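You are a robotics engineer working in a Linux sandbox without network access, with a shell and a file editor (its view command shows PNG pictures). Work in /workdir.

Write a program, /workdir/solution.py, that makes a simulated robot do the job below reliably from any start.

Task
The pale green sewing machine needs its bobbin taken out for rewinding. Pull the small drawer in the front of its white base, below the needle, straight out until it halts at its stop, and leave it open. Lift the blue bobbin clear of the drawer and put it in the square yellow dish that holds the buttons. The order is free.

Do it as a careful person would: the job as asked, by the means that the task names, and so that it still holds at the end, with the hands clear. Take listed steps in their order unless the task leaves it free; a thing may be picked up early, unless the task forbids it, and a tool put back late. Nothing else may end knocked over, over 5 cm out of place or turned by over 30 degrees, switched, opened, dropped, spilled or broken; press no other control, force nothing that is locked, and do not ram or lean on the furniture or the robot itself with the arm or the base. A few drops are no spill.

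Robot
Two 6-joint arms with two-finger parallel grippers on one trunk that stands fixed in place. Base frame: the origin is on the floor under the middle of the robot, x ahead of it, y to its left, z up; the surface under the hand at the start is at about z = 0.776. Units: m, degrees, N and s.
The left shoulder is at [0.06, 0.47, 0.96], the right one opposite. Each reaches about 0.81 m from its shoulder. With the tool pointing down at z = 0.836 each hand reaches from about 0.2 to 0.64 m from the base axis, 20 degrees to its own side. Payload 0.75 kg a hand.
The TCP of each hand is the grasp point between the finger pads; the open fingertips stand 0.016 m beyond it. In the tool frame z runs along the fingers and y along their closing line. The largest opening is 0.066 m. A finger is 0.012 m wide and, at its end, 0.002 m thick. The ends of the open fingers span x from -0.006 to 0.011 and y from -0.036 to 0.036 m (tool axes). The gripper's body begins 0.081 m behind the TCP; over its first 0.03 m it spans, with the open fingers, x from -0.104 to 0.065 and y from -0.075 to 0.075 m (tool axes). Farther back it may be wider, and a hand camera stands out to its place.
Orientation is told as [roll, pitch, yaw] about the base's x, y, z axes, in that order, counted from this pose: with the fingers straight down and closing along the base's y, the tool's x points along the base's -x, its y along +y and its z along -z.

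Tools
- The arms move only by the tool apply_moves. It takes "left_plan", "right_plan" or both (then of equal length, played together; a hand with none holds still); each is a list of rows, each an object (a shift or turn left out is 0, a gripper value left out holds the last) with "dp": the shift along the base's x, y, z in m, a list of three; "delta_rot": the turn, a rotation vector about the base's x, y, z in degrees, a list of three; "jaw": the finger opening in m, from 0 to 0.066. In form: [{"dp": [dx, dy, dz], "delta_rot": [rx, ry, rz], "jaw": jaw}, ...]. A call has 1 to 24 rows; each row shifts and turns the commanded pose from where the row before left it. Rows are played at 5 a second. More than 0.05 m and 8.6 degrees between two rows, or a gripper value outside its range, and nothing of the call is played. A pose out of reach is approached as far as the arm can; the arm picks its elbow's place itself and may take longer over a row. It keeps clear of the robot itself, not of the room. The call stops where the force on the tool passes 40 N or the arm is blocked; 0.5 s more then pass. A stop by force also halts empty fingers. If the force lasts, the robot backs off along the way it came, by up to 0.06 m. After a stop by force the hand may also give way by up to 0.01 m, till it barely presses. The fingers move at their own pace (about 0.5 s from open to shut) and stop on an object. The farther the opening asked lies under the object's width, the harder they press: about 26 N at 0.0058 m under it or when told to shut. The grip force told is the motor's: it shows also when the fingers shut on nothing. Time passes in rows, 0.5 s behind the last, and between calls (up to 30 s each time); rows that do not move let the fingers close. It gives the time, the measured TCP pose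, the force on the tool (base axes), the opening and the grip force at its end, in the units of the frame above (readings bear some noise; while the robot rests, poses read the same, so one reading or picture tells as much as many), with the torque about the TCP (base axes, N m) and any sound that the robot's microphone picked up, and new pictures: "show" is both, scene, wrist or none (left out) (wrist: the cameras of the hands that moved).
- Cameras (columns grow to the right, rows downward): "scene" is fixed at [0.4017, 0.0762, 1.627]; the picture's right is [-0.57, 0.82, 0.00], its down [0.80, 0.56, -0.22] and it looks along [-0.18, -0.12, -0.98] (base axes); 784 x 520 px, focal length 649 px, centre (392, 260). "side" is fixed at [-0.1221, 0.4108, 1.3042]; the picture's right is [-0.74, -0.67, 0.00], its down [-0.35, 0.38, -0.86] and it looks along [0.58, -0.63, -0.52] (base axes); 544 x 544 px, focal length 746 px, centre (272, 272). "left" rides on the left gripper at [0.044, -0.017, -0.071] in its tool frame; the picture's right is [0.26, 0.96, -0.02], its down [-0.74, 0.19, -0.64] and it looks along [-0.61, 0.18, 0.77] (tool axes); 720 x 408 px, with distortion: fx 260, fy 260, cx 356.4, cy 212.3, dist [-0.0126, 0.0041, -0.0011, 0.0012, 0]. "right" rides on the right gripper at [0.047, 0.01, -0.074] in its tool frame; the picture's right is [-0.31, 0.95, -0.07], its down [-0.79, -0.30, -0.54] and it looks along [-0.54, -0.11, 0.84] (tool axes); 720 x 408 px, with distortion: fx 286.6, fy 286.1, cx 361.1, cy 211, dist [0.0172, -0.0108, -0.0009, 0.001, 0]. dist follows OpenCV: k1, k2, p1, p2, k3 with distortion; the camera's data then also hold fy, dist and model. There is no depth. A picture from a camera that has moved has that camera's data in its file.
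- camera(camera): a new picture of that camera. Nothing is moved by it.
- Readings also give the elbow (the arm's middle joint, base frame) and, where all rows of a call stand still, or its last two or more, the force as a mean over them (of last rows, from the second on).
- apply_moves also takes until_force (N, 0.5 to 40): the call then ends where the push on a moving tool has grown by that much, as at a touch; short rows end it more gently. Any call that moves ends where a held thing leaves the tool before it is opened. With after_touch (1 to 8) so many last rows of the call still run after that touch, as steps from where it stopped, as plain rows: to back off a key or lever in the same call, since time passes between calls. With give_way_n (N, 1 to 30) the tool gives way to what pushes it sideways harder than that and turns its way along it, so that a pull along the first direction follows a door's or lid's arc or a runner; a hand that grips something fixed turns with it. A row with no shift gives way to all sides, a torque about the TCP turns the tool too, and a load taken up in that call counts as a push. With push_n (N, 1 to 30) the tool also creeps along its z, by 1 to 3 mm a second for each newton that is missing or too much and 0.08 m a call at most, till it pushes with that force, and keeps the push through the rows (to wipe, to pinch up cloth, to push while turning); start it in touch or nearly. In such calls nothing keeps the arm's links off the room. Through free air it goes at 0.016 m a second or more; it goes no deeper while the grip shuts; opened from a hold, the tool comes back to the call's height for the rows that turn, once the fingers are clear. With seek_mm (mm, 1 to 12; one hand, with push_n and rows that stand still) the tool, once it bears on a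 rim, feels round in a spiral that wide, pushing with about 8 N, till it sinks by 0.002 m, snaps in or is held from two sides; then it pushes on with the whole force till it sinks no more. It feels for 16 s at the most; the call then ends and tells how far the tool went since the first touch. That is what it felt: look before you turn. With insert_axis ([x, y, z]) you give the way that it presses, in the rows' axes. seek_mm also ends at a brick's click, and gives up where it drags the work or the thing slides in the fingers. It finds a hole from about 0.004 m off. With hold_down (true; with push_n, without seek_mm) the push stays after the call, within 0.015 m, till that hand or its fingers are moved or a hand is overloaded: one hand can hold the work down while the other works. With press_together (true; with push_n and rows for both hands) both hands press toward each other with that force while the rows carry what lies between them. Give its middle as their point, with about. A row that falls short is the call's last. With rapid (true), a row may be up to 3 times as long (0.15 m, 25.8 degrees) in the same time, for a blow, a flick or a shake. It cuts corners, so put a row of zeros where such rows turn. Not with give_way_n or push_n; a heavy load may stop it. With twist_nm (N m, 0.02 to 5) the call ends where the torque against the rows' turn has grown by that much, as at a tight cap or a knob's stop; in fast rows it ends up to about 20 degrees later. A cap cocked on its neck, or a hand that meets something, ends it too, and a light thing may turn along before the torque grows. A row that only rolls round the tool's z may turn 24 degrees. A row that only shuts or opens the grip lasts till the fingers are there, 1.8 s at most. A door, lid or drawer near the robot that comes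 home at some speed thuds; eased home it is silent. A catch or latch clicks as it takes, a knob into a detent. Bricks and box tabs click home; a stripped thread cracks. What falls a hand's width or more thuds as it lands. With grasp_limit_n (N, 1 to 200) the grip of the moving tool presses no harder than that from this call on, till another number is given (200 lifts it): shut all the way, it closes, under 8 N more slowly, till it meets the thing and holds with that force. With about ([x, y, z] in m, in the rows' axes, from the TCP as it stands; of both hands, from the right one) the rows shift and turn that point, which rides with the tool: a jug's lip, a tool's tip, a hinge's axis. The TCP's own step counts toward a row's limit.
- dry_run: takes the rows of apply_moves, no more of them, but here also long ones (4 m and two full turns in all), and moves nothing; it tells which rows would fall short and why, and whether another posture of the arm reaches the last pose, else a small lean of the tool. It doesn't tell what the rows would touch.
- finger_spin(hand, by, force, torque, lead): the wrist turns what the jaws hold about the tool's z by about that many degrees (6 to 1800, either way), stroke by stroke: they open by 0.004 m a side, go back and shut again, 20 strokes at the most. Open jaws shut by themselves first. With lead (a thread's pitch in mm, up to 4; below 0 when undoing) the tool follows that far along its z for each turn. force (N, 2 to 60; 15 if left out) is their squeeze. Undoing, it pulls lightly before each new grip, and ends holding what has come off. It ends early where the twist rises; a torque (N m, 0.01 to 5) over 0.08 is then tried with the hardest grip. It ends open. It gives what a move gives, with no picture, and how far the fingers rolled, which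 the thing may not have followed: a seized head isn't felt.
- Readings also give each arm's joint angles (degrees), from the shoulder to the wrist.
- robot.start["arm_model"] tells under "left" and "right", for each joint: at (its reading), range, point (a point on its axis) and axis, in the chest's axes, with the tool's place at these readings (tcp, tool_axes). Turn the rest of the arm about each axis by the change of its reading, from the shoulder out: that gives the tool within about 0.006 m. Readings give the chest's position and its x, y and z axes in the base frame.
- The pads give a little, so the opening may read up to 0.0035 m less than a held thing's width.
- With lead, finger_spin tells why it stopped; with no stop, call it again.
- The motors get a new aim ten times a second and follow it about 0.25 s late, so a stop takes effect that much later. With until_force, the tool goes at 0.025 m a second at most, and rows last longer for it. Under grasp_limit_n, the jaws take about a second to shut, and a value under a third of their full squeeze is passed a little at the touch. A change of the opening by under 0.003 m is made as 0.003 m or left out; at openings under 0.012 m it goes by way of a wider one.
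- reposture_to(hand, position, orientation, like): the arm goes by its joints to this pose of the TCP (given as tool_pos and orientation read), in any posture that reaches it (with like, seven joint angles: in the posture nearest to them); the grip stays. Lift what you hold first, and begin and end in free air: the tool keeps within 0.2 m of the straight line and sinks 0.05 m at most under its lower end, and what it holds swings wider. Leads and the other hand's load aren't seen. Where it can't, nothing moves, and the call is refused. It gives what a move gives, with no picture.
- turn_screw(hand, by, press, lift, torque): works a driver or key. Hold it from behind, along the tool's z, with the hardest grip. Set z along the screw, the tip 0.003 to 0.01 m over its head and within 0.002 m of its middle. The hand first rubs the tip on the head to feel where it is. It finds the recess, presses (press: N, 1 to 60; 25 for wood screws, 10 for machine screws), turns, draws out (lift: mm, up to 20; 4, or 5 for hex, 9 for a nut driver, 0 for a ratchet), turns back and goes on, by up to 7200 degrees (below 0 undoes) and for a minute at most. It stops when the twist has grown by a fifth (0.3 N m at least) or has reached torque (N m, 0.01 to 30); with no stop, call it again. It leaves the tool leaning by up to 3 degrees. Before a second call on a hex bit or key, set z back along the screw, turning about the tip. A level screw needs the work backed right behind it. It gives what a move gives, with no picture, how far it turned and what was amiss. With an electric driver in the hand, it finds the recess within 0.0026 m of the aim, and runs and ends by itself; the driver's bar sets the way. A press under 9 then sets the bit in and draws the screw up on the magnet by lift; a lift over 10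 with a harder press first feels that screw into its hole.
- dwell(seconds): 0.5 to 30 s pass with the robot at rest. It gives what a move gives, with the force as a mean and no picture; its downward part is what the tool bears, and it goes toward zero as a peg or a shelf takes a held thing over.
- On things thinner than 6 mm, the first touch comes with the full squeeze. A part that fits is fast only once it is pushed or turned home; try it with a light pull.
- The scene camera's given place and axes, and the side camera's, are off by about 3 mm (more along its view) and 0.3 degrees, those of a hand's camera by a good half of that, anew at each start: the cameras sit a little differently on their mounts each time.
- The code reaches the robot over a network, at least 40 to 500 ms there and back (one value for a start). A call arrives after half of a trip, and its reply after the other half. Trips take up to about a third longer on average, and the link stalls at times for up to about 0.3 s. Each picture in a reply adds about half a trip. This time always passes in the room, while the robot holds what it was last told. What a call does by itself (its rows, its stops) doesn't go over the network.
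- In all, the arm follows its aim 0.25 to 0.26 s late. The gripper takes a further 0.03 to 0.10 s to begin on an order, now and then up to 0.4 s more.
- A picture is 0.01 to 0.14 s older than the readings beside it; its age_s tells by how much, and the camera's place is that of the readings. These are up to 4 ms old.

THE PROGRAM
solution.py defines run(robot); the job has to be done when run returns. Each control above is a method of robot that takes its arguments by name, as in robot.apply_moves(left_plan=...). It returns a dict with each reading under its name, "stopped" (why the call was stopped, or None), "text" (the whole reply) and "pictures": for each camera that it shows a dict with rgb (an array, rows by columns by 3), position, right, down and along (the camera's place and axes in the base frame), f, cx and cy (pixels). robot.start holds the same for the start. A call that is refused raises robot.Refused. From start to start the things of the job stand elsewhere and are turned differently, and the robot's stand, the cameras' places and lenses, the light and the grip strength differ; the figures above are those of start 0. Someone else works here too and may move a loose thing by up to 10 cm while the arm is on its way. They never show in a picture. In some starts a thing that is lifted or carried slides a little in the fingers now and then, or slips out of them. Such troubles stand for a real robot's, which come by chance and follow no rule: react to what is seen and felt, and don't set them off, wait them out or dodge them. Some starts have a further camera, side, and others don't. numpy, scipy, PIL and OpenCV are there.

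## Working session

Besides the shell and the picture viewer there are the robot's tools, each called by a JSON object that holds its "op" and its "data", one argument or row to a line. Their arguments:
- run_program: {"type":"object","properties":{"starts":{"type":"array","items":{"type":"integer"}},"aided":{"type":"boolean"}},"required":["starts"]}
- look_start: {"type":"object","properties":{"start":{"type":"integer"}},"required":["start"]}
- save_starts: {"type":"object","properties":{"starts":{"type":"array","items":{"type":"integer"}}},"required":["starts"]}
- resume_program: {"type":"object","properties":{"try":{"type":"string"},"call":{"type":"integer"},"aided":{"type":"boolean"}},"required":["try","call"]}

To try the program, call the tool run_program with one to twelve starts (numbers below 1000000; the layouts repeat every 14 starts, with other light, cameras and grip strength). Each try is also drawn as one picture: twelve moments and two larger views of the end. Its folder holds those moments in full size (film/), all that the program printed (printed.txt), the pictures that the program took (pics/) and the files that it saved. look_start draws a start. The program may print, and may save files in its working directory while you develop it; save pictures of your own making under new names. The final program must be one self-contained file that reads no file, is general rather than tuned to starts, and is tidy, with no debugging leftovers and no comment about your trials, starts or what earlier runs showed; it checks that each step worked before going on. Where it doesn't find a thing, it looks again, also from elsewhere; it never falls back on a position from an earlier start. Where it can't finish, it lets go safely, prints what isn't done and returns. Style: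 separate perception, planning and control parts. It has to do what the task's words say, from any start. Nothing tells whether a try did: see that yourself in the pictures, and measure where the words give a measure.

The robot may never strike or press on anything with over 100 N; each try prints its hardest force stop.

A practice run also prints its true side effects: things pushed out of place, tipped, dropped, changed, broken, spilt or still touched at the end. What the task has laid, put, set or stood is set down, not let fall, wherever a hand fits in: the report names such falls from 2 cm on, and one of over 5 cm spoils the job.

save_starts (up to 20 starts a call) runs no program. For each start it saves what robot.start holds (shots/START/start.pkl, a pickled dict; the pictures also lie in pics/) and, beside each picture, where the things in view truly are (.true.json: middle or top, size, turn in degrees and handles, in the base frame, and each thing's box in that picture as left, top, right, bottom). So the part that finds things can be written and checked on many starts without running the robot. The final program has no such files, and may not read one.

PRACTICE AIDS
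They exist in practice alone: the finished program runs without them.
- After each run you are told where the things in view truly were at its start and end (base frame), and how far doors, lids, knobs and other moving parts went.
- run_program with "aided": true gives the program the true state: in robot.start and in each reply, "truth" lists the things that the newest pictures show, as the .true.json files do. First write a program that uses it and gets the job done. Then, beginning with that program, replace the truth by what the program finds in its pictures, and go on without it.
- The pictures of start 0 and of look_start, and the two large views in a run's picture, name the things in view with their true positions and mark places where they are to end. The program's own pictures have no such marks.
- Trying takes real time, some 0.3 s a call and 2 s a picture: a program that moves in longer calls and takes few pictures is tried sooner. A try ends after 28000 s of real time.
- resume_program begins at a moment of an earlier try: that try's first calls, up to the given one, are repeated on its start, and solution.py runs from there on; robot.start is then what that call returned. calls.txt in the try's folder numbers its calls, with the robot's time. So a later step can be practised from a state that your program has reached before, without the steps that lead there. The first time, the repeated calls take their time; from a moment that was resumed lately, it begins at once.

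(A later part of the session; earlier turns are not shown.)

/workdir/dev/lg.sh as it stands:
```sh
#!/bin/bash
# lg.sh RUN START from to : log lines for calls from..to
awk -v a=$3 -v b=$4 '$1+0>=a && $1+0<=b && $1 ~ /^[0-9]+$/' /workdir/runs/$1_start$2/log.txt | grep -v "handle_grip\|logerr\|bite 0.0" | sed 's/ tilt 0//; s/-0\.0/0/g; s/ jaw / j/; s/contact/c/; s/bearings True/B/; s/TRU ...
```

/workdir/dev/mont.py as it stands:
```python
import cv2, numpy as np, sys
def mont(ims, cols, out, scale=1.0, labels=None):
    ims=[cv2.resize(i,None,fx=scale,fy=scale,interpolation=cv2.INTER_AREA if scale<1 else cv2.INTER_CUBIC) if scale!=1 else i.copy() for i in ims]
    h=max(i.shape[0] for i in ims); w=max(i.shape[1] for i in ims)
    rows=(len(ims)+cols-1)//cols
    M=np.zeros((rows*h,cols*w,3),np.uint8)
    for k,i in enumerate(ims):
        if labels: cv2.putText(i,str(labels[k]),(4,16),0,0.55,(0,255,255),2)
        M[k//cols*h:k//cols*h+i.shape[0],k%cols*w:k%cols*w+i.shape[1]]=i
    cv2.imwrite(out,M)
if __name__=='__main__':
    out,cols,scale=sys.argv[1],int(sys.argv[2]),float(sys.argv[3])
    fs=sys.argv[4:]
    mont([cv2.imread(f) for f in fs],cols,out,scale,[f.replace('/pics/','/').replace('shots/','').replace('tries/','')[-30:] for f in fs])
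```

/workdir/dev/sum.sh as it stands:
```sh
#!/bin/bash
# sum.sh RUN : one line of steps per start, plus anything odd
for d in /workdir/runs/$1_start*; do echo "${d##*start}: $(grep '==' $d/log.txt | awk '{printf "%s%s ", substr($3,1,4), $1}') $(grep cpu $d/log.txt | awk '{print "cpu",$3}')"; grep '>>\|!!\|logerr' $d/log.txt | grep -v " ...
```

{"op": "run_program", "data": {
  "starts": [200,201,202,203,204,205,206]
}}

```text
start 200: the program ran to its end; ended at 222 s after 77 calls; force stops 0; side effects: none; picture: runs/022_start200/film.png
truly, at the start (base frame, m): sewing machine bobbin drawer middle [0.471, 0.005, 0.801], slid to 0.0 (shut 0.0, open 0.055); fitted bobbin middle [0.47, 0.009, 0.802], turned 177.0 degrees; button saucer top [0.338, -0.102, 0.785], turned -57.0 degrees; sewing machine start button middle [0.464, -0.241, 0.881], slid to -0.0 (shut 0.0, open 0.003); sewing machine bobbin winder middle [0.532, -0.263, 1.059], slid to 0.0 (shut 0.0, open 0.02); sewing machine needle bar middle [0.541, -0.003, 0.898], slid to -0.0 (shut 0.0, open 0.012); sewing machine power switch middle [0.451, -0.295, 0.878], turned to -0.0 degrees (shut 0.0, open 36.0); sewing machine presser foot middle [0.566, 0.037, 0.898], slid to 0.0 (shut 0.0, open 0.012); sewing button middle [0.346, -0.066, 0.788], turned -57.0 degrees; sewing machine middle [0.534, -0.127, 0.923], turned -96.0 degrees; sewing button middle [0.329, -0.138, 0.788], turned -57.0 degrees; button saucer middle [0.338, -0.102, 0.792], turned -57.0 degrees; sewing button middle [0.303, -0.093, 0.788], turned -57.0 degrees; sewing button middle [0.372, -0.11, 0.788], turned -57.0 degrees; sewing machine hand wheel middle [0.516, -0.346, 0.991], turned to 0.0 degrees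 (shut 0.0, open 360.0); denim patch middle [0.462, 0.244, 0.783], its own corners [[0.533, 0.173, 0.784], [0.532, 0.311, 0.783], [0.394, 0.313, 0.783], [0.396, 0.176, 0.784]], 100% lying open
truly, at the end (base frame, m): sewing machine bobbin drawer middle [0.416, 0.01, 0.801], slid to 0.055 (shut 0.0, open 0.055); fitted bobbin middle [0.338, -0.101, 0.791], turned 104.0 degrees; button saucer top [0.339, -0.103, 0.785], turned -57.0 degrees; thread spool middle [0.348, -0.42, 0.803], turned 84.0 degrees; empty bobbin middle [0.362, -0.482, 0.787], turned 84.0 degrees; sewing machine hand wheel middle [0.516, -0.346, 0.991], turned to 0.0 degrees (shut 0.0, open 360.0); denim patch middle [0.462, 0.244, 0.783], its own corners [[0.533, 0.173, 0.784], [0.532, 0.311, 0.783], [0.394, 0.313, 0.783], [0.396, 0.176, 0.784]], 100% lying open; sewing machine power switch middle [0.451, -0.295, 0.878], turned to -0.0 degrees (shut 0.0, open 36.0); sewing machine bobbin winder middle [0.532, -0.263, 1.059], slid to 0.0 (shut 0.0, open 0.02); water distiller start button middle [0.33, -0.845, 0.884], slid to -0.0 (shut 0.0, open 0.003); sewing machine start button middle [0.464, -0.241, 0.881], slid to -0.0 (shut 0.0, open 0.003); handkerchief middle [0.515, 0.45, 0.782], its own corners [[0.595, 0.331, 0.784], [0.634, 0.524, 0.782], [0.44, 0.564, 0.784], [0.401, 0.371, 0.784]], 100% lying open; sewing machine presser foot middle [0.566, 0.037, 0.898], slid to 0.0 (shut 0.0, open 0.012); sewing machine needle bar middle [0.541, -0.003, 0.898], slid to -0.0 (shut 0.0, open 0.012); distilled water jug middle [0.376, -0.913, 0.927], turned 104.0 degrees; sewing button middle [0.347, -0.067, 0.788], turned -57.0 degrees
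truly, parts that move: sewing machine bobbin drawer slides from 0 (shut) to 55 (open) mm: 0 at the start, 0 to 55 on the way, 55 at the end; sewing machine start button slides from 0 (shut) to 3 (open) mm: -0 at the start, -0 to -0 on the way, -0 at the end; sewing machine bobbin winder slides from 0 (shut) to 20 (open) mm: 0 at the start, 0 to 0 on the way, 0 at the end; sewing machine needle bar slides from 0 (shut) to 12 (open) mm: -0 at the start, -0 to -0 on the way, -0 at the end; sewing machine power switch turns from 0 (shut) to 36 (open) degrees: -0 at the start, -0 to -0 on the way, -0 at the end; sewing machine presser foot slides from 0 (shut) to 12 (open) mm: 0 at the start, 0 to 0 on the way, 0 at the end; sewing machine hand wheel turns from 0 (shut) to 360 (open) degrees: 0 at the start, 0 to 0 on the way, 0 at the end; water distiller start button slides from 0 (shut) to 3 (open) mm: -0 at the start, -0 to -0 on the way, -0 at the end
Done: the drawer is open to its stop and the bobbin lies in the dish.

start 201: the program ran to its end; ended at 257 s after 120 calls; force stops 0; side effects: none; picture: runs/022_start201/film.png
truly, at the start (base frame, m): sewing machine bobbin drawer middle [0.472, 0.058, 0.792], slid to 0.0 (shut 0.0, open 0.055); fitted bobbin middle [0.481, 0.071, 0.793], turned 6.0 degrees; button saucer top [0.35, -0.195, 0.776], turned 163.0 degrees; sewing machine start button middle [0.471, -0.188, 0.872], slid to -0.0 (shut 0.0, open 0.003); sewing button middle [0.333, -0.161, 0.779], turned 163.0 degrees; sewing machine power switch middle [0.459, -0.242, 0.869], turned to -0.0 degrees (shut 0.0, open 36.0); sewing button middle [0.384, -0.179, 0.779], turned 163.0 degrees; button saucer middle [0.35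, -0.195, 0.783], turned 163.0 degrees; sewing machine middle [0.538, -0.073, 0.914], turned -95.0 degrees; sewing button middle [0.318, -0.211, 0.779], turned 163.0 degrees; sewing machine bobbin winder middle [0.539, -0.208, 1.05], slid to 0.0 (shut 0.0, open 0.02); sewing button middle [0.367, -0.229, 0.779], turned 163.0 degrees; sewing machine hand wheel middle [0.525, -0.291, 0.982], turned to 0.0 degrees (shut 0.0, open 360.0); sewing machine presser foot middle [0.568, 0.092, 0.889], slid to 0.0 (shut 0.0, open 0.012); sewing machine needle bar middle [0.543, 0.052, 0.889], slid to -0.0 (shut 0.0, open 0.012); denim patch middle [0.459, 0.297, 0.774], its own corners [[0.532, 0.227, 0.775], [0.527, 0.365, 0.774], [0.39, 0.365, 0.774], [0.395, 0.228, 0.775]], 100% lying open
truly, at the end (base frame, m): sewing machine bobbin drawer middle [0.419, 0.062, 0.792], slid to 0.054 (shut 0.0, open 0.055); fitted bobbin middle [0.357, -0.195, 0.782], turned -16.0 degrees; button saucer top [0.351, -0.194, 0.776], turned 163.0 degrees; thread spool middle [0.358, -0.369, 0.794], turned 85.0 degrees; empty bobbin middle [0.373, -0.43, 0.778], turned 85.0 degrees; sewing machine hand wheel middle [0.525, -0.291, 0.982], turned to 0.0 degrees (shut 0.0, open 360.0); denim patch middle [0.459, 0.297, 0.774], its own corners [[0.532, 0.227, 0.775], [0.527, 0.365, 0.774], [0.39, 0.365, 0.774], [0.395, 0.228, 0.775]], 100% lying open; sewing machine power switch middle [0.459, -0.242, 0.869], turned to -0.0 degrees (shut 0.0, open 36.0); sewing machine bobbin winder middle [0.539, -0.208, 1.05], slid to 0.0 (shut 0.0, open 0.02); water distiller start button middle [0.349, -0.795, 0.875], slid to -0.0 (shut 0.0, open 0.003); sewing button middle [0.369, -0.229, 0.779], turned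 163.0 degrees; sewing button middle [0.319, -0.211, 0.779], turned 163.0 degrees; sewing machine start button middle [0.471, -0.188, 0.872], slid to -0.0 (shut 0.0, open 0.003); handkerchief middle [0.508, 0.504, 0.773], its own corners [[0.59, 0.386, 0.775], [0.626, 0.581, 0.773], [0.431, 0.617, 0.775], [0.395, 0.423, 0.775]], 100% lying open; button saucer middle [0.351, -0.194, 0.783], turned 163.0 degrees; sewing machine presser foot middle [0.568, 0.092, 0.889], slid to 0.0 (shut 0.0, open 0.012)
truly, parts that move: sewing machine bobbin drawer slides from 0 (shut) to 55 (open) mm: 0 at the start, 0 to 55 on the way, 54 at the end; sewing machine start button slides from 0 (shut) to 3 (open) mm: -0 at the start, -0 to -0 on the way, -0 at the end; sewing machine power switch turns from 0 (shut) to 36 (open) degrees: -0 at the start, -0 to -0 on the way, -0 at the end; sewing machine bobbin winder slides from 0 (shut) to 20 (open) mm: 0 at the start, 0 to 0 on the way, 0 at the end; sewing machine hand wheel turns from 0 (shut) to 360 (open) degrees: 0 at the start, 0 to 0 on the way, 0 at the end; sewing machine presser foot slides from 0 (shut) to 12 (open) mm: 0 at the start, 0 to 0 on the way, 0 at the end; sewing machine needle bar slides from 0 (shut) to 12 (open) mm: -0 at the start, -0 to -0 on the way, -0 at the end; water distiller start button slides from 0 (shut) to 3 (open) mm: -0 at the start, -0 to -0 on the way, -0 at the end
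Done: the drawer is open to its stop and the bobbin lies in the dish.

start 202: the program ran to its end; ended at 253 s after 107 calls; force stops 0; side effects: none; picture: runs/022_start202/film.png
truly, at the start (base frame, m): sewing machine bobbin drawer middle [0.578, 0.012, 0.796], slid to 0.0 (shut 0.0, open 0.055); button saucer top [0.458, -0.209, 0.779], turned -79.0 degrees; sewing machine start button middle [0.598, -0.232, 0.876], slid to -0.0 (shut 0.0, open 0.003); sewing button middle [0.437, -0.238, 0.782], turned -79.0 degrees; sewing machine power switch middle [0.591, -0.287, 0.873], turned to -0.0 degrees (shut 0.0, open 36.0); button saucer middle [0.458, -0.209, 0.786], turned -79.0 degrees; sewing button middle [0.431, -0.189, 0.782], turned -79.0 degrees; sewing button middle [0.485, -0.229, 0.782], turned -79.0 degrees; sewing button middle [0.478, -0.181, 0.782], turned -79.0 degrees; sewing machine bobbin winder middle [0.668, -0.247, 1.053], slid to 0.0 (shut 0.0, open 0.02); sewing machine hand wheel middle [0.662, -0.331, 0.986], turned to 0.0 degrees (shut 0.0, open 360.0); sewing machine middle [0.655, -0.112, 0.918], turned -90.0 degrees; thread spool middle [0.503, -0.423, 0.797], turned 90.0 degrees; empty bobbin middle [0.523, -0.483, 0.782], turned 90.0 degrees; sewing machine needle bar middle [0.649, 0.013, 0.893], slid to -0.0 (shut 0.0, open 0.012); denim patch middle [0.543, 0.249, 0.778], its own corners [[0.622, 0.186, 0.779], [0.605, 0.323, 0.778], [0.468, 0.31, 0.778], [0.485, 0.174, 0.779]], 100% lying open
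truly, at the end (base frame, m): sewing machine bobbin drawer middle [0.523, 0.012, 0.796], slid to 0.055 (shut 0.0, open 0.055); fitted bobbin middle [0.465, -0.207, 0.786], turned 172.0 degrees; button saucer top [0.46, -0.209, 0.779], turned -79.0 degrees; thread spool middle [0.503, -0.423, 0.797], turned 90.0 degrees; empty bobbin middle [0.523, -0.483, 0.782], turned 90.0 degrees; denim patch middle [0.543, 0.249, 0.778], its own corners [[0.622, 0.186, 0.779], [0.605, 0.323, 0.778], [0.468, 0.31, 0.778], [0.485, 0.174, 0.779]], 100% lying open; sewing button middle [0.439, -0.237, 0.782], turned -79.0 degrees; sewing machine power switch middle [0.591, -0.287, 0.873], turned to -0.0 degrees (shut 0.0, open 36.0); sewing machine hand wheel middle [0.662, -0.331, 0.986], turned to -0.0 degrees (shut 0.0, open 360.0); handkerchief middle [0.573, 0.46, 0.777], its own corners [[0.666, 0.35, 0.778], [0.684, 0.547, 0.777], [0.486, 0.565, 0.778], [0.468, 0.369, 0.779]], 100% lying open; sewing button middle [0.487, -0.228, 0.782], turned -79.0 degrees; button saucer middle [0.46, -0.209, 0.786], turned -79.0 degrees; sewing button middle [0.433, -0.188, 0.782], turned -79.0 degrees
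truly, parts that move: sewing machine bobbin drawer slides from 0 (shut) to 55 (open) mm: 0 at the start, 0 to 55 on the way, 55 at the end; sewing machine start button slides from 0 (shut) to 3 (open) mm: -0 at the start, -0 to -0 on the way, -0 at the end; sewing machine power switch turns from 0 (shut) to 36 (open) degrees: -0 at the start, -0 to -0 on the way, -0 at the end; sewing machine bobbin winder slides from 0 (shut) to 20 (open) mm: 0 at the start, 0 to 0 on the way, 0 at the end; sewing machine hand wheel turns from 0 (shut) to 360 (open) degrees: 0 at the start, 0 to 0 on the way, -0 at the end; sewing machine needle bar slides from 0 (shut) to 12 (open) mm: -0 at the start, -0 to -0 on the way, -0 at the end; water distiller start button slides from 0 (shut) to 3 (open) mm: -0 at the start, -0 to -0 on the way, -0 at the end; sewing machine presser foot slides from 0 (shut) to 12 (open) mm: 0 at the start, 0 to 0 on the way, 0 at the end
Done: the drawer is open to its stop and the bobbin lies in the dish.

start 203: the program ran to its end; ended at 300 s after 137 calls; force stops 0; side effects: none; picture: runs/022_start203/film.png
truly, at the start (base frame, m): sewing machine bobbin drawer middle [0.496, 0.08, 0.8], slid to 0.0 (shut 0.0, open 0.055); button saucer top [0.41, -0.177, 0.784], turned 6.0 degrees; sewing machine start button middle [0.531, -0.163, 0.88], slid to -0.0 (shut 0.0, open 0.003); sewing machine power switch middle [0.528, -0.218, 0.877], turned to -0.0 degrees (shut 0.0, open 36.0); sewing button middle [0.384, -0.155, 0.786], turned 6.0 degrees; sewing button middle [0.388, -0.202, 0.786], turned 6.0 degrees; button saucer middle [0.41, -0.177, 0.791], turned 6.0 degrees; sewing button middle [0.431, -0.152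, 0.786], turned 6.0 degrees; sewing button middle [0.436, -0.199, 0.786], turned 6.0 degrees; sewing machine bobbin winder middle [0.602, -0.172, 1.058], slid to 0.0 (shut 0.0, open 0.02); sewing machine hand wheel middle [0.601, -0.257, 0.99], turned to 0.0 degrees (shut 0.0, open 360.0); sewing machine middle [0.581, -0.039, 0.922], turned -86.0 degrees; thread spool middle [0.448, -0.359, 0.804], turned 94.0 degrees; sewing machine needle bar middle [0.567, 0.085, 0.897], slid to -0.0 (shut 0.0, open 0.012); sewing machine presser foot middle [0.584, 0.129, 0.897], slid to 0.0 (shut 0.0, open 0.012); empty bobbin middle [0.473, -0.417, 0.786], turned 94.0 degrees
truly, at the end (base frame, m): sewing machine bobbin drawer middle [0.441, 0.077, 0.8], slid to 0.0547 (shut 0.0, open 0.055); fitted bobbin middle [0.417, -0.179, 0.79], turned -99.0 degrees; button saucer top [0.412, -0.18, 0.784], turned 6.0 degrees; thread spool middle [0.448, -0.359, 0.804], turned 94.0 degrees; denim patch middle [0.446, 0.315, 0.782], its own corners [[0.529, 0.257, 0.783], [0.503, 0.392, 0.782], [0.367, 0.371, 0.782], [0.393, 0.236, 0.783]], 100% lying open; empty bobbin middle [0.473, -0.417, 0.786], turned 94.0 degrees; handkerchief middle [0.462, 0.527, 0.781], its own corners [[0.562, 0.423, 0.782], [0.567, 0.62, 0.781], [0.369, 0.626, 0.783], [0.364, 0.429, 0.783]], 100% lying open; sewing button middle [0.389, -0.204, 0.786], turned 6.0 degrees; sewing machine power switch middle [0.528, -0.218, 0.877], turned to -0.0 degrees (shut 0.0, open 36.0); sewing button middle [0.437, -0.202, 0.786], turned 6.0 degrees; button saucer middle [0.412, -0.18, 0.791], turned 6.0 degrees; sewing button middle [0.386, -0.157, 0.786], turned 6.0 degrees; sewing machine presser foot middle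 [0.584, 0.129, 0.897], slid to 0.0 (shut 0.0, open 0.012); sewing machine start button middle [0.531, -0.163, 0.88], slid to -0.0 (shut 0.0, open 0.003); sewing machine bobbin winder middle [0.602, -0.172, 1.058], slid to 0.0 (shut 0.0, open 0.02); sewing button middle [0.432, -0.155, 0.786], turned 6.0 degrees
truly, parts that move: sewing machine bobbin drawer slides from 0 (shut) to 55 (open) mm: 0 at the start, 0 to 55 on the way, 54.7 at the end; sewing machine start button slides from 0 (shut) to 3 (open) mm: -0 at the start, -0 to -0 on the way, -0 at the end; sewing machine power switch turns from 0 (shut) to 36 (open) degrees: -0 at the start, -0 to -0 on the way, -0 at the end; sewing machine bobbin winder slides from 0 (shut) to 20 (open) mm: 0 at the start, 0 to 0 on the way, 0 at the end; sewing machine hand wheel turns from 0 (shut) to 360 (open) degrees: 0 at the start, 0 to 0 on the way, 0 at the end; sewing machine needle bar slides from 0 (shut) to 12 (open) mm: -0 at the start, -0 to -0 on the way, -0 at the end; sewing machine presser foot slides from 0 (shut) to 12 (open) mm: 0 at the start, 0 to 0 on the way, 0 at the end
Done: the drawer is open to its stop and the bobbin lies in the dish.

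start 204: the program ran to its end; ended at 188 s after 77 calls; force stops 0; side effects: none; picture: runs/022_start204/film.png
truly, at the start (base frame, m): sewing machine bobbin drawer middle [0.507, 0.084, 0.792], slid to 0.0 (shut 0.0, open 0.055); button saucer top [0.43, -0.138, 0.776], turned -176.0 degrees; sewing button middle [0.404, -0.114, 0.778], turned -176.0 degrees; sewing button middle [0.408, -0.163, 0.778], turned -176.0 degrees; button saucer middle [0.43, -0.138, 0.782], turned -176.0 degrees; sewing machine start button middle [0.543, -0.159, 0.872], slid to -0.0 (shut 0.0, open 0.003); sewing button middle [0.454, -0.113, 0.778], turned -176.0 degrees; sewing button middle [0.456, -0.162, 0.778], turned -176.0 degrees; sewing machine power switch middle [0.54, -0.215, 0.869], turned to -0.0 degrees (shut 0.0, open 36.0); sewing machine middle [0.592, -0.035, 0.914], turned -86.0 degrees; sewing machine bobbin winder middle [0.614, -0.169, 1.049], slid to 0.0 (shut 0.0, open 0.02); sewing machine needle bar middle [0.578, 0.088, 0.889], slid to -0.0 (shut 0.0, open 0.012); sewing machine hand wheel middle [0.613, -0.253, 0.982], turned to 0.0 degrees (shut 0.0, open 360.0); sewing machine presser foot middle [0.596, 0.132, 0.889], slid to 0.0 (shut 0.0, open 0.012); thread spool middle [0.46, -0.356, 0.793], turned 94.0 degrees; denim patch middle [0.458, 0.318, 0.774], its own corners [[0.54, 0.26, 0.775], [0.514, 0.396, 0.774], [0.379, 0.374, 0.774], [0.404, 0.24, 0.775]], 100% lying open
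truly, at the end (base frame, m): sewing machine bobbin drawer middle [0.453, 0.08, 0.792], slid to 0.0546 (shut 0.0, open 0.055); fitted bobbin middle [0.434, -0.143, 0.782], turned 14.0 degrees; button saucer top [0.426, -0.139, 0.776], turned -176.0 degrees; thread spool middle [0.46, -0.356, 0.793], turned 94.0 degrees; denim patch middle [0.458, 0.318, 0.774], its own corners [[0.54, 0.26, 0.775], [0.514, 0.396, 0.774], [0.379, 0.374, 0.774], [0.404, 0.24, 0.775]], 100% lying open; empty bobbin middle [0.484, -0.414, 0.778], turned 94.0 degrees; handkerchief middle [0.474, 0.53, 0.773], its own corners [[0.573, 0.426, 0.774], [0.579, 0.624, 0.773], [0.38, 0.63, 0.774], [0.375, 0.433, 0.775]], 100% lying open; sewing machine hand wheel middle [0.613, -0.253, 0.982], turned to 0.0 degrees (shut 0.0, open 360.0); sewing machine power switch middle [0.54, -0.215, 0.869], turned to -0.0 degrees (shut 0.0, open 36.0); sewing button middle [0.404, -0.163, 0.778], turned -176.0 degrees; sewing machine presser foot middle [0.596, 0.132, 0.889], slid to 0.0 (shut 0.0, open 0.012); sewing machine start button middle [0.543, -0.159, 0.872], slid to -0.0 (shut 0.0, open 0.003); sewing machine needle bar middle [0.578, 0.088, 0.889], slid to -0.0 (shut 0.0, open 0.012); sewing button middle [0.453, -0.162, 0.778], turned -176.0 degrees; sewing machine bobbin winder middle [0.614, -0.169, 1.049], slid to 0.0 (shut 0.0, open 0.02); button saucer middle [0.426, -0.139, 0.782], turned -176.0 degrees
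truly, parts that move: sewing machine bobbin drawer slides from 0 (shut) to 55 (open) mm: 0 at the start, 0 to 55 on the way, 54.6 at the end; sewing machine start button slides from 0 (shut) to 3 (open) mm: -0 at the start, -0 to -0 on the way, -0 at the end; sewing machine power switch turns from 0 (shut) to 36 (open) degrees: -0 at the start, -0 to -0 on the way, -0 at the end; sewing machine bobbin winder slides from 0 (shut) to 20 (open) mm: 0 at the start, 0 to 0 on the way, 0 at the end; sewing machine needle bar slides from 0 (shut) to 12 (open) mm: -0 at the start, -0 to -0 on the way, -0 at the end; sewing machine hand wheel turns from 0 (shut) to 360 (open) degrees: 0 at the start, 0 to 0 on the way, 0 at the end; sewing machine presser foot slides from 0 (shut) to 12 (open) mm: 0 at the start, 0 to 0 on the way, 0 at the end
Done: the drawer is open to its stop and the bobbin lies in the dish.

start 205: the program ran to its end; ended at 158 s after 69 calls; force stops 0; side effects: none; picture: runs/022_start205/film.png
truly, at the start (base frame, m): sewing machine bobbin drawer middle [0.484, 0.081, 0.792], slid to 0.0 (shut 0.0, open 0.055); button saucer top [0.38, -0.114, 0.776], turned -105.0 degrees; sewing machine needle bar middle [0.555, 0.087, 0.89], slid to -0.0 (shut 0.0, open 0.012); sewing button middle [0.363, -0.081, 0.778], turned -105.0 degrees; sewing button middle [0.347, -0.131, 0.778], turned -105.0 degrees; sewing machine presser foot middle [0.572, 0.131, 0.889], slid to 0.0 (shut 0.0, open 0.012); button saucer middle [0.38, -0.114, 0.782], turned -105.0 degrees; sewing button middle [0.413, -0.096, 0.778], turned -105.0 degrees; sewing button middle [0.397, -0.145, 0.778], turned -105.0 degrees; sewing machine start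 button middle [0.524, -0.161, 0.873], slid to -0.0 (shut 0.0, open 0.003); sewing machine bobbin winder middle [0.595, -0.17, 1.05], slid to 0.0 (shut 0.0, open 0.02); sewing machine power switch middle [0.521, -0.217, 0.869], turned to -0.0 degrees (shut 0.0, open 36.0); sewing machine middle [0.571, -0.036, 0.915], turned -85.0 degrees; denim patch middle [0.43, 0.314, 0.774], its own corners [[0.513, 0.258, 0.775], [0.485, 0.393, 0.774], [0.35, 0.369, 0.774], [0.378, 0.235, 0.775]], 100% lying open; sewing machine hand wheel middle [0.596, -0.254, 0.983], turned to 0.0 degrees (shut 0.0, open 360.0); thread spool middle [0.444, -0.359, 0.787], turned 95.0 degrees
truly, at the end (base frame, m): sewing machine bobbin drawer middle [0.429, 0.076, 0.792], slid to 0.055 (shut 0.0, open 0.055); fitted bobbin middle [0.38, -0.113, 0.782], turned -145.0 degrees; button saucer top [0.38, -0.115, 0.776], turned -105.0 degrees; denim patch middle [0.43, 0.314, 0.774], its own corners [[0.513, 0.258, 0.775], [0.485, 0.393, 0.774], [0.35, 0.369, 0.774], [0.378, 0.235, 0.775]], 100% lying open; thread spool middle [0.444, -0.359, 0.787], turned 95.0 degrees; empty bobbin middle [0.47, -0.417, 0.778], turned 95.0 degrees; handkerchief middle [0.442, 0.527, 0.773], its own corners [[0.544, 0.425, 0.775], [0.545, 0.622, 0.773], [0.347, 0.625, 0.775], [0.345, 0.428, 0.775]], 100% lying open; sewing machine hand wheel middle [0.596, -0.254, 0.983], turned to 0.0 degrees (shut 0.0, open 360.0); sewing machine power switch middle [0.521, -0.217, 0.869], turned to -0.0 degrees (shut 0.0, open 36.0); sewing machine presser foot middle [0.572, 0.131, 0.889], slid to 0.0 (shut 0.0, open 0.012); sewing machine needle bar middle [0.555, 0.087, 0.89], slid to -0.0 (shut 0.0, open 0.012); sewing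 machine start button middle [0.524, -0.161, 0.873], slid to -0.0 (shut 0.0, open 0.003); sewing machine bobbin winder middle [0.595, -0.17, 1.05], slid to 0.0 (shut 0.0, open 0.02); sewing button middle [0.397, -0.146, 0.778], turned -105.0 degrees; sewing button middle [0.347, -0.132, 0.778], turned -105.0 degrees; water distiller start button middle [0.508, -0.78, 0.876], slid to -0.0 (shut 0.0, open 0.003)
truly, parts that move: sewing machine bobbin drawer slides from 0 (shut) to 55 (open) mm: 0 at the start, 0 to 55 on the way, 55 at the end; sewing machine needle bar slides from 0 (shut) to 12 (open) mm: -0 at the start, -0 to -0 on the way, -0 at the end; sewing machine presser foot slides from 0 (shut) to 12 (open) mm: 0 at the start, 0 to 0 on the way, 0 at the end; sewing machine start button slides from 0 (shut) to 3 (open) mm: -0 at the start, -0 to -0 on the way, -0 at the end; sewing machine bobbin winder slides from 0 (shut) to 20 (open) mm: 0 at the start, 0 to 0 on the way, 0 at the end; sewing machine power switch turns from 0 (shut) to 36 (open) degrees: -0 at the start, -0 to -0 on the way, -0 at the end; sewing machine hand wheel turns from 0 (shut) to 360 (open) degrees: 0 at the start, 0 to 0 on the way, 0 at the end; water distiller start button slides from 0 (shut) to 3 (open) mm: -0 at the start, -0 to -0 on the way, -0 at the end
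Done: the drawer is open to its stop and the bobbin lies in the dish.

start 206: the program ran to its end; ended at 224 s after 96 calls; force stops 0; side effects: none; picture: runs/022_start206/film.png
truly, at the start (base frame, m): sewing machine bobbin drawer middle [0.533, 0.013, 0.798], slid to 0.0 (shut 0.0, open 0.055); fitted bobbin middle [0.548, 0.005, 0.799], turned 95.0 degrees; button saucer top [0.418, -0.226, 0.782], turned -119.0 degrees; sewing machine start button middle [0.553, -0.231, 0.878], slid to -0.0 (shut 0.0, open 0.003); sewing machine bobbin winder middle [0.624, -0.246, 1.056], slid to 0.0 (shut 0.0, open 0.02); sewing machine power switch middle [0.546, -0.286, 0.875], turned to -0.0 degrees (shut 0.0, open 36.0); sewing button middle [0.382, -0.235, 0.784], turned -119.0 degrees; sewing button middle [0.409, -0.191, 0.784], turned -119.0 degrees; button saucer middle [0.418, -0.226, 0.788], turned -119.0 degrees; sewing button middle [0.427, -0.26, 0.784], turned -119.0 degrees; sewing button middle [0.454, -0.217, 0.784], turned -119.0 degrees; sewing machine hand wheel middle [0.617, -0.33, 0.988], turned to 0.0 degrees (shut 0.0, open 360.0); sewing machine middle [0.611, -0.111, 0.92], turned -90.0 degrees; sewing machine needle bar middle [0.605, 0.014, 0.895], slid to -0.0 (shut 0.0, open 0.012); sewing machine presser foot middle [0.625, 0.056, 0.895], slid to 0.0 (shut 0.0, open 0.012); denim patch middle [0.499, 0.25, 0.78], its own corners [[0.578, 0.187, 0.781], [0.561, 0.324, 0.78], [0.424, 0.312, 0.78], [0.441, 0.176, 0.781]], 100% lying open
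truly, at the end (base frame, m): sewing machine bobbin drawer middle [0.479, 0.013, 0.798], slid to 0.0549 (shut 0.0, open 0.055); fitted bobbin middle [0.422, -0.22, 0.788], turned 81.0 degrees; button saucer top [0.422, -0.223, 0.782], turned -119.0 degrees; thread spool middle [0.458, -0.422, 0.799], turned 90.0 degrees; empty bobbin middle [0.478, -0.482, 0.784], turned 90.0 degrees; denim patch middle [0.499, 0.25, 0.78], its own corners [[0.578, 0.187, 0.781], [0.561, 0.324, 0.78], [0.424, 0.312, 0.78], [0.441, 0.176, 0.781]], 100% lying open; sewing machine hand wheel middle [0.617, -0.33, 0.988], turned to 0.0 degrees (shut 0.0, open 360.0); sewing machine power switch middle [0.546, -0.286, 0.875], turned to -0.0 degrees (shut 0.0, open 36.0); handkerchief middle [0.529, 0.461, 0.779], its own corners [[0.622, 0.351, 0.781], [0.64, 0.548, 0.779], [0.442, 0.566, 0.781], [0.424, 0.37, 0.781]], 100% lying open; sewing button middle [0.431, -0.257, 0.784], turned -119.0 degrees; sewing button middle [0.386, -0.232, 0.784], turned -119.0 degrees; button saucer middle [0.422, -0.223, 0.788], turned -119.0 degrees; sewing machine start button middle [0.553, -0.231, 0.878], slid to -0.0 (shut 0.0, open 0.003); sewing machine bobbin winder middle [0.624, -0.246, 1.056], slid to 0.0 (shut 0.0, open 0.02); sewing machine presser foot middle [0.625, 0.056, 0.895], slid to 0.0 (shut 0.0, open 0.012); sewing button middle [0.458, -0.214, 0.784], turned -119.0 degrees
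truly, parts that move: sewing machine bobbin drawer slides from 0 (shut) to 55 (open) mm: 0 at the start, 0 to 55 on the way, 54.9 at the end; sewing machine start button slides from 0 (shut) to 3 (open) mm: -0 at the start, -0 to -0 on the way, -0 at the end; sewing machine bobbin winder slides from 0 (shut) to 20 (open) mm: 0 at the start, 0 to 0 on the way, 0 at the end; sewing machine power switch turns from 0 (shut) to 36 (open) degrees: -0 at the start, -0 to -0 on the way, -0 at the end; sewing machine hand wheel turns from 0 (shut) to 360 (open) degrees: 0 at the start, 0 to 0 on the way, 0 at the end; sewing machine needle bar slides from 0 (shut) to 12 (open) mm: -0 at the start, -0 to -0 on the way, -0 at the end; sewing machine presser foot slides from 0 (shut) to 12 (open) mm: 0 at the start, 0 to 0 on the way, 0 at the end
Done: the drawer is open to its stop and the bobbin lies in the dish.
```

View /workdir/runs/022_start201/film.png

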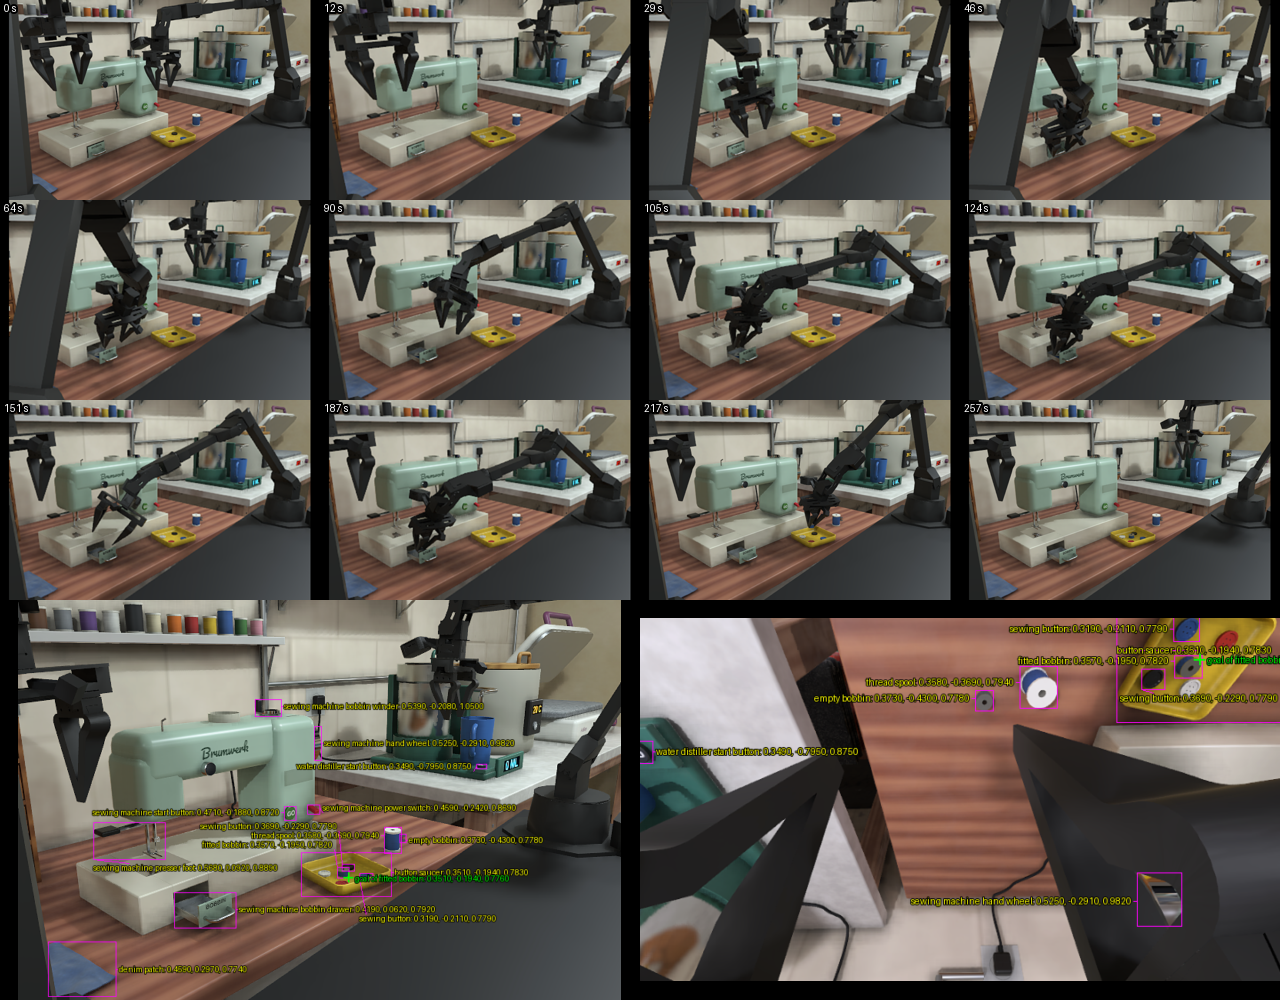

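```bash
cd /workdir/dev && ./sum.sh 022; for s in 200 201 202 203 204 205 206; do echo $s $(grep "bearings True" ../runs/022_start$s/log.txt | awk '{printf "%s:%s ", $1,$7}'); done
```

```text
200: surv0 open8 fetc30 deli54 fetc70 fini72  cpu 33
201: surv0 open16 fetc39 fetc70 deli97 fetc113 fini115  cpu 45
202: surv0 open8 fetc32 fetc56 deli83 fetc98 fini101  cpu 34
203: surv0 open8 fetc33 fetc52 deli71 fetc85 deli117 fetc130 fini132  cpu 51
204: surv0 open8 fetc29 deli50 fetc65 fini68  cpu 25
 76 !! TEXT ['left hand out of reach, approached as far as the arm can: row 9 (row 9: joint 6 at its end (1 is at the shoulder); short by 0.011 m and 1.0 degrees)']
205: surv0 open8 fetc29 deli47 fetc61 fini64  cpu 32
206: surv0 open8 fetc34 fetc53 deli71 fetc89 fini91  cpu 45
200 11:0.0 13:0.1 15:0.2 30:54.5 32:54.5 38:54.7 43:54.7 45:54.9 72:54.9 74:55.0
201 18:0.1 20:0.3 23:0.3 39:55.0 41:55.1 47:54.6 50:55.2 54:55.3 59:55.4 74:54.4 79:54.3 81:54.4 86:54.4 117:54.4
202 11:0.0 13:0.6 15:0.9 32:55.3 34:55.2 38:55.1 43:55.2 45:55.2 60:55.2 69:55.1 74:55.2 104:55.3
203 11:0.0 16:0.2 18:0.2 33:54.8 35:54.8 38:55.1 40:55.2 42:55.2 55:55.0 58:55.0 60:55.2 62:55.2 88:55.0 93:54.7 134:54.6
204 11:0.3 13:0.3 15:0.3 29:54.7 31:54.8 34:55.0 39:55.2 41:55.3 74:54.3
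205 11:0.1 13:0.1 15:0.3 29:54.8 31:54.9 35:54.9 37:55.0 39:55.1 66:55.4
206 11:0.0 16:0.0 18:0.6 34:55.0 36:55.1 39:54.8 41:54.8 43:54.9 56:55.0 60:54.9 62:54.9 64:55.0 93:55.0
```

```bash
cd /workdir/dev && ./lg.sh 022 203 62 132 | grep -v "picture" | cut -c1-100; python rv.py 0.72 022:203,74,87,88,131 
```

```text
 62 B q -1.00 ext 55.2 jump (-0.2 0.2 -0.2) (0 0.1 -0.2)
 62 bobbin (-20.9 -2.5 21.0) up c0.61 
 63 go l (-20.9 -2.5 34.3) h-0 p30 r0 miss (-0.1 0.2 -0.1) j26.9 
 64 go l (-20.9 -2.5 26.8) h-0 p30 r0 miss (0.7 -0.1 0.6) j26.9 c
 65 creep (-20.2 -2.0 23.8)
 66 creep (-20.3 -3.2 23.2)
 66 descended (-20.9 -2.5 23.3) miss (0.6 -0.7 -0.1)
 68 shut (7,) -> 19.0 6.6 (-20.3 -2.4 22.7)
 68 bite 10.0
 69 shut () -> 18.7 29.1 (-20.1 -2.4 22.7)
 70 go l (-20.1 -2.4 36.7) h-0 p30 r-0 miss (-0.2 0.0 -0.4) j18.7 c
 71 go l (-20.1 -2.4 47.5) h-0 p30 r-0 miss (-0.7 0.7 -2.0) j18.7 
 71 == deliver_bobbin
 72 go l (-65.3 -134.9 46.5) h-29 p25 r0 miss (-1.5 1.4 -0.9) j18.7 
 73 go l (-59.6 -168.1 47.5) h-60 p30 r0 miss (0.3 -1.6 1.0) j18.7 
 74 dish ('(-91.3 -251.5 -0.9)', '(-93.3 -249.5 2.6)', 'c0.51') 
 75 go l (-59.6 -168.3 47.5) h-60 p30 r0 miss (-0.1 1.4 -1.1) j18.7 
 76 go l (-59.6 -168.3 14.5) h-60 p30 r0 miss (-0.7 1.9 -3.1) j18.7 c
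 77 urge (0 0 -2.5) -> (-59.9 -167.0 10.4) (3.4 -5.2 5.5)
 78 urge (0 0 -2.5) -> (-59.8 -166.8 7.2) (0.0 -0.2 5.2)
 79 urge (0 0 -2.5) -> (-59.9 -167.3 6.2) (-1.1 4.3 5.4)
 80 urge (0 0 -2.5) -> (-59.8 -167.5 6.1) (-3.9 7.0 7.5)
 81 urge (0 0 -2.5) -> (-59.4 -168.7 6.0) (0.3 0.4 8.3)
 82 creep (-58.8 -168.4 6.1)
 83 creep (-58.8 -168.4 6.1)
 84 open_by (0.007,) -> 25.5 0.2 (-58.2 -169.5 6.7)
 85 go l (-58.2 -169.5 57.5) h-60 p31 r0 miss (0.5 -0.5 0.0) j25.5 c
 85 == fetch_bobbin
 87 go l (-63.7 -134.4 86.5) h180 p-40 r15 miss (-0.6 -0.5 -0.9) j65.6 
 88 B q -1.00 ext 55.0 jump (0.9 1.2 2.4) (0.1 -0.7 0.8)
 88 dish ('(-85.0 -255.3 -0.2)', '(-85.0 -255.3 3.3)', 'c0.59') 
 88 bobbin (-54.6 -172.0 5.8) up c0.93 
 88 bobbin_grip L h-38 p40 r0 j38.2 merit -13.1
 88 bobbin_grip R h-0 p15 r0 j30.2 merit -1.0
 89 urge (-127.0 0.0 130.1) -> (-187.9 -129.4 217.5) (0.2 0.2 -7.9)
 92 go r (-122.7 -23.8 116.3) h-30 p-20 r30 miss (-1.2 -0.8 -1.0) j66.0 
 93 B q -1.00 ext 54.7 jump (0.1 -0.2 -1.8) (0.8 2.3 -2.9)
 93 bobbin_grip R h-0 p15 r0 j30.2 merit -1.4
 94 go r (-54.6 -172.0 52.4) h-0 p15 r0 miss (0.1 -1.5 -1.4) j29.9 
 95 bobbin (-61.1 -172.9 5.8) up c0.93 
 96 go r (-61.1 -172.9 31.4) h-0 p15 r0 miss (0.3 -0.2 0.9) j29.9 
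 97 bobbin (-61.2 -172.3 5.8) up c0.98 
 98 go r (-61.2 -172.3 19.4) h-0 p15 r0 miss (-0.7 0.2 -1.2) j29.9 
 99 go r (-61.2 -172.3 19.4) h-0 p15 r0 miss (0.4 0.4 -0.8) j29.9 
100 bobbin (-61.5 -171.8 5.8) up c1.00 
101 go r (-61.5 -171.8 14.4) h-0 p15 r0 miss (0.1 0.5 -0.7) j29.9 c
102 urge (0 0 -2.5) -> (-61.7 -170.5 11.6) (1.7 1.7 4.6)
103 urge (0 0 -2.5) -> (-61.8 -170.6 9.6) (2.5 2.0 4.3)
104 urge (0 0 -2.5) -> (-61.6 -170.8 6.7) (2.5 1.7 5.7)
105 urge (0 0 -2.5) -> (-61.8 -170.8 4.6) (-0.1 0.1 6.1)
106 urge (0 0 -2.5) -> (-61.6 -170.7 4.6) (0.9 0.9 8.4)
107 urge (0 0 -2.5) -> (-61.4 -170.4 4.4) (-0.2 1.3 13.4)
108 creep (-61.6 -170.6 4.5)
109 bobbin (-60.3 -171.9 5.8) up c1.00 
110 go r (-60.3 -171.9 14.4) h-0 p15 r0 miss (0.0 -0.4 -1.5) j29.9 
111 go r (-60.3 -171.9 10.9) h-0 p15 r0 miss (1.0 0.8 0.3) j29.9 c
112 creep (-60.7 -172.3 7.0)
112 descended (-60.3 -171.9 7.4) miss (-0.4 -0.5 -0.4)
114 shut (7,) -> 20.1 8.1 (-61.5 -171.8 6.3)
114 bite 10.5
115 shut () -> 19.7 32.3 (-61.5 -171.8 6.3)
116 go r (-61.5 -171.8 20.3) h0 p15 r0 miss (-0.7 0.6 -1.6) j19.7 c
117 go r (-61.5 -171.8 46.3) h0 p15 r0 miss (-0.9 0.5 -0.5) j19.7 
117 == deliver_bobbin
118 go r (-86.3 -255.3 46.3) h-0 p15 r0 miss (0.1 0.2 -0.2) j19.7 
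119 dish ('(-86.0 -253.1 -0.2)', '(-86.0 -253.1 3.3)', 'c0.38') 
120 go r (-86.9 -254.0 46.3) h-0 p15 r0 miss (0.5 0.1 -0.4) j19.7 
121 go r (-86.9 -254.0 16.6) h-0 p15 r0 miss (0.2 0.8 -0.1) j19.7 c
122 urge (0 0 -2.5) -> (-86.5 -253.1 14.8) (1.9 2.9 6.3)
123 urge (0 0 -2.5) -> (-86.3 -252.9 11.9) (0.9 1.7 5.9)
124 urge (0 0 -2.5) -> (-86.6 -253.4 10.3) (2.5 3.4 6.8)
125 urge (0 0 -2.5) -> (-85.6 -252.9 10.4) (-0.5 0.3 10.3)
126 urge (0 0 -2.5) -> (-85.1 -252.7 10.3) (-1.8 -1.6 12.6)
127 creep (-85.0 -252.5 10.5)
128 creep (-85.0 -252.6 10.5)
129 open_by (0.007,) -> 26.5 0.3 (-85.1 -252.5 10.5)
130 go r (-85.1 -252.5 56.7) h1 p16 r0 miss (-0.5 -0.7 -0.7) j26.5 c
130 == fetch_bobbin
131 go r (-122.8 -247.2 63.8) h-0 p-0 r0 miss (-0.1 -1.4 -0.8) j65.6 
132 bearings False q -1.00 ext 54.7 jump (0.0 0.0 0.0) (0.0 0.0 0.0)
132 dish ('(-87.7 -253.9 -1.2)', '(-107.8 -252.7 2.3)', 'c0.80') 
132 bobbin (-83.8 -253.8 9.3) up c0.99 
132 == finish
```

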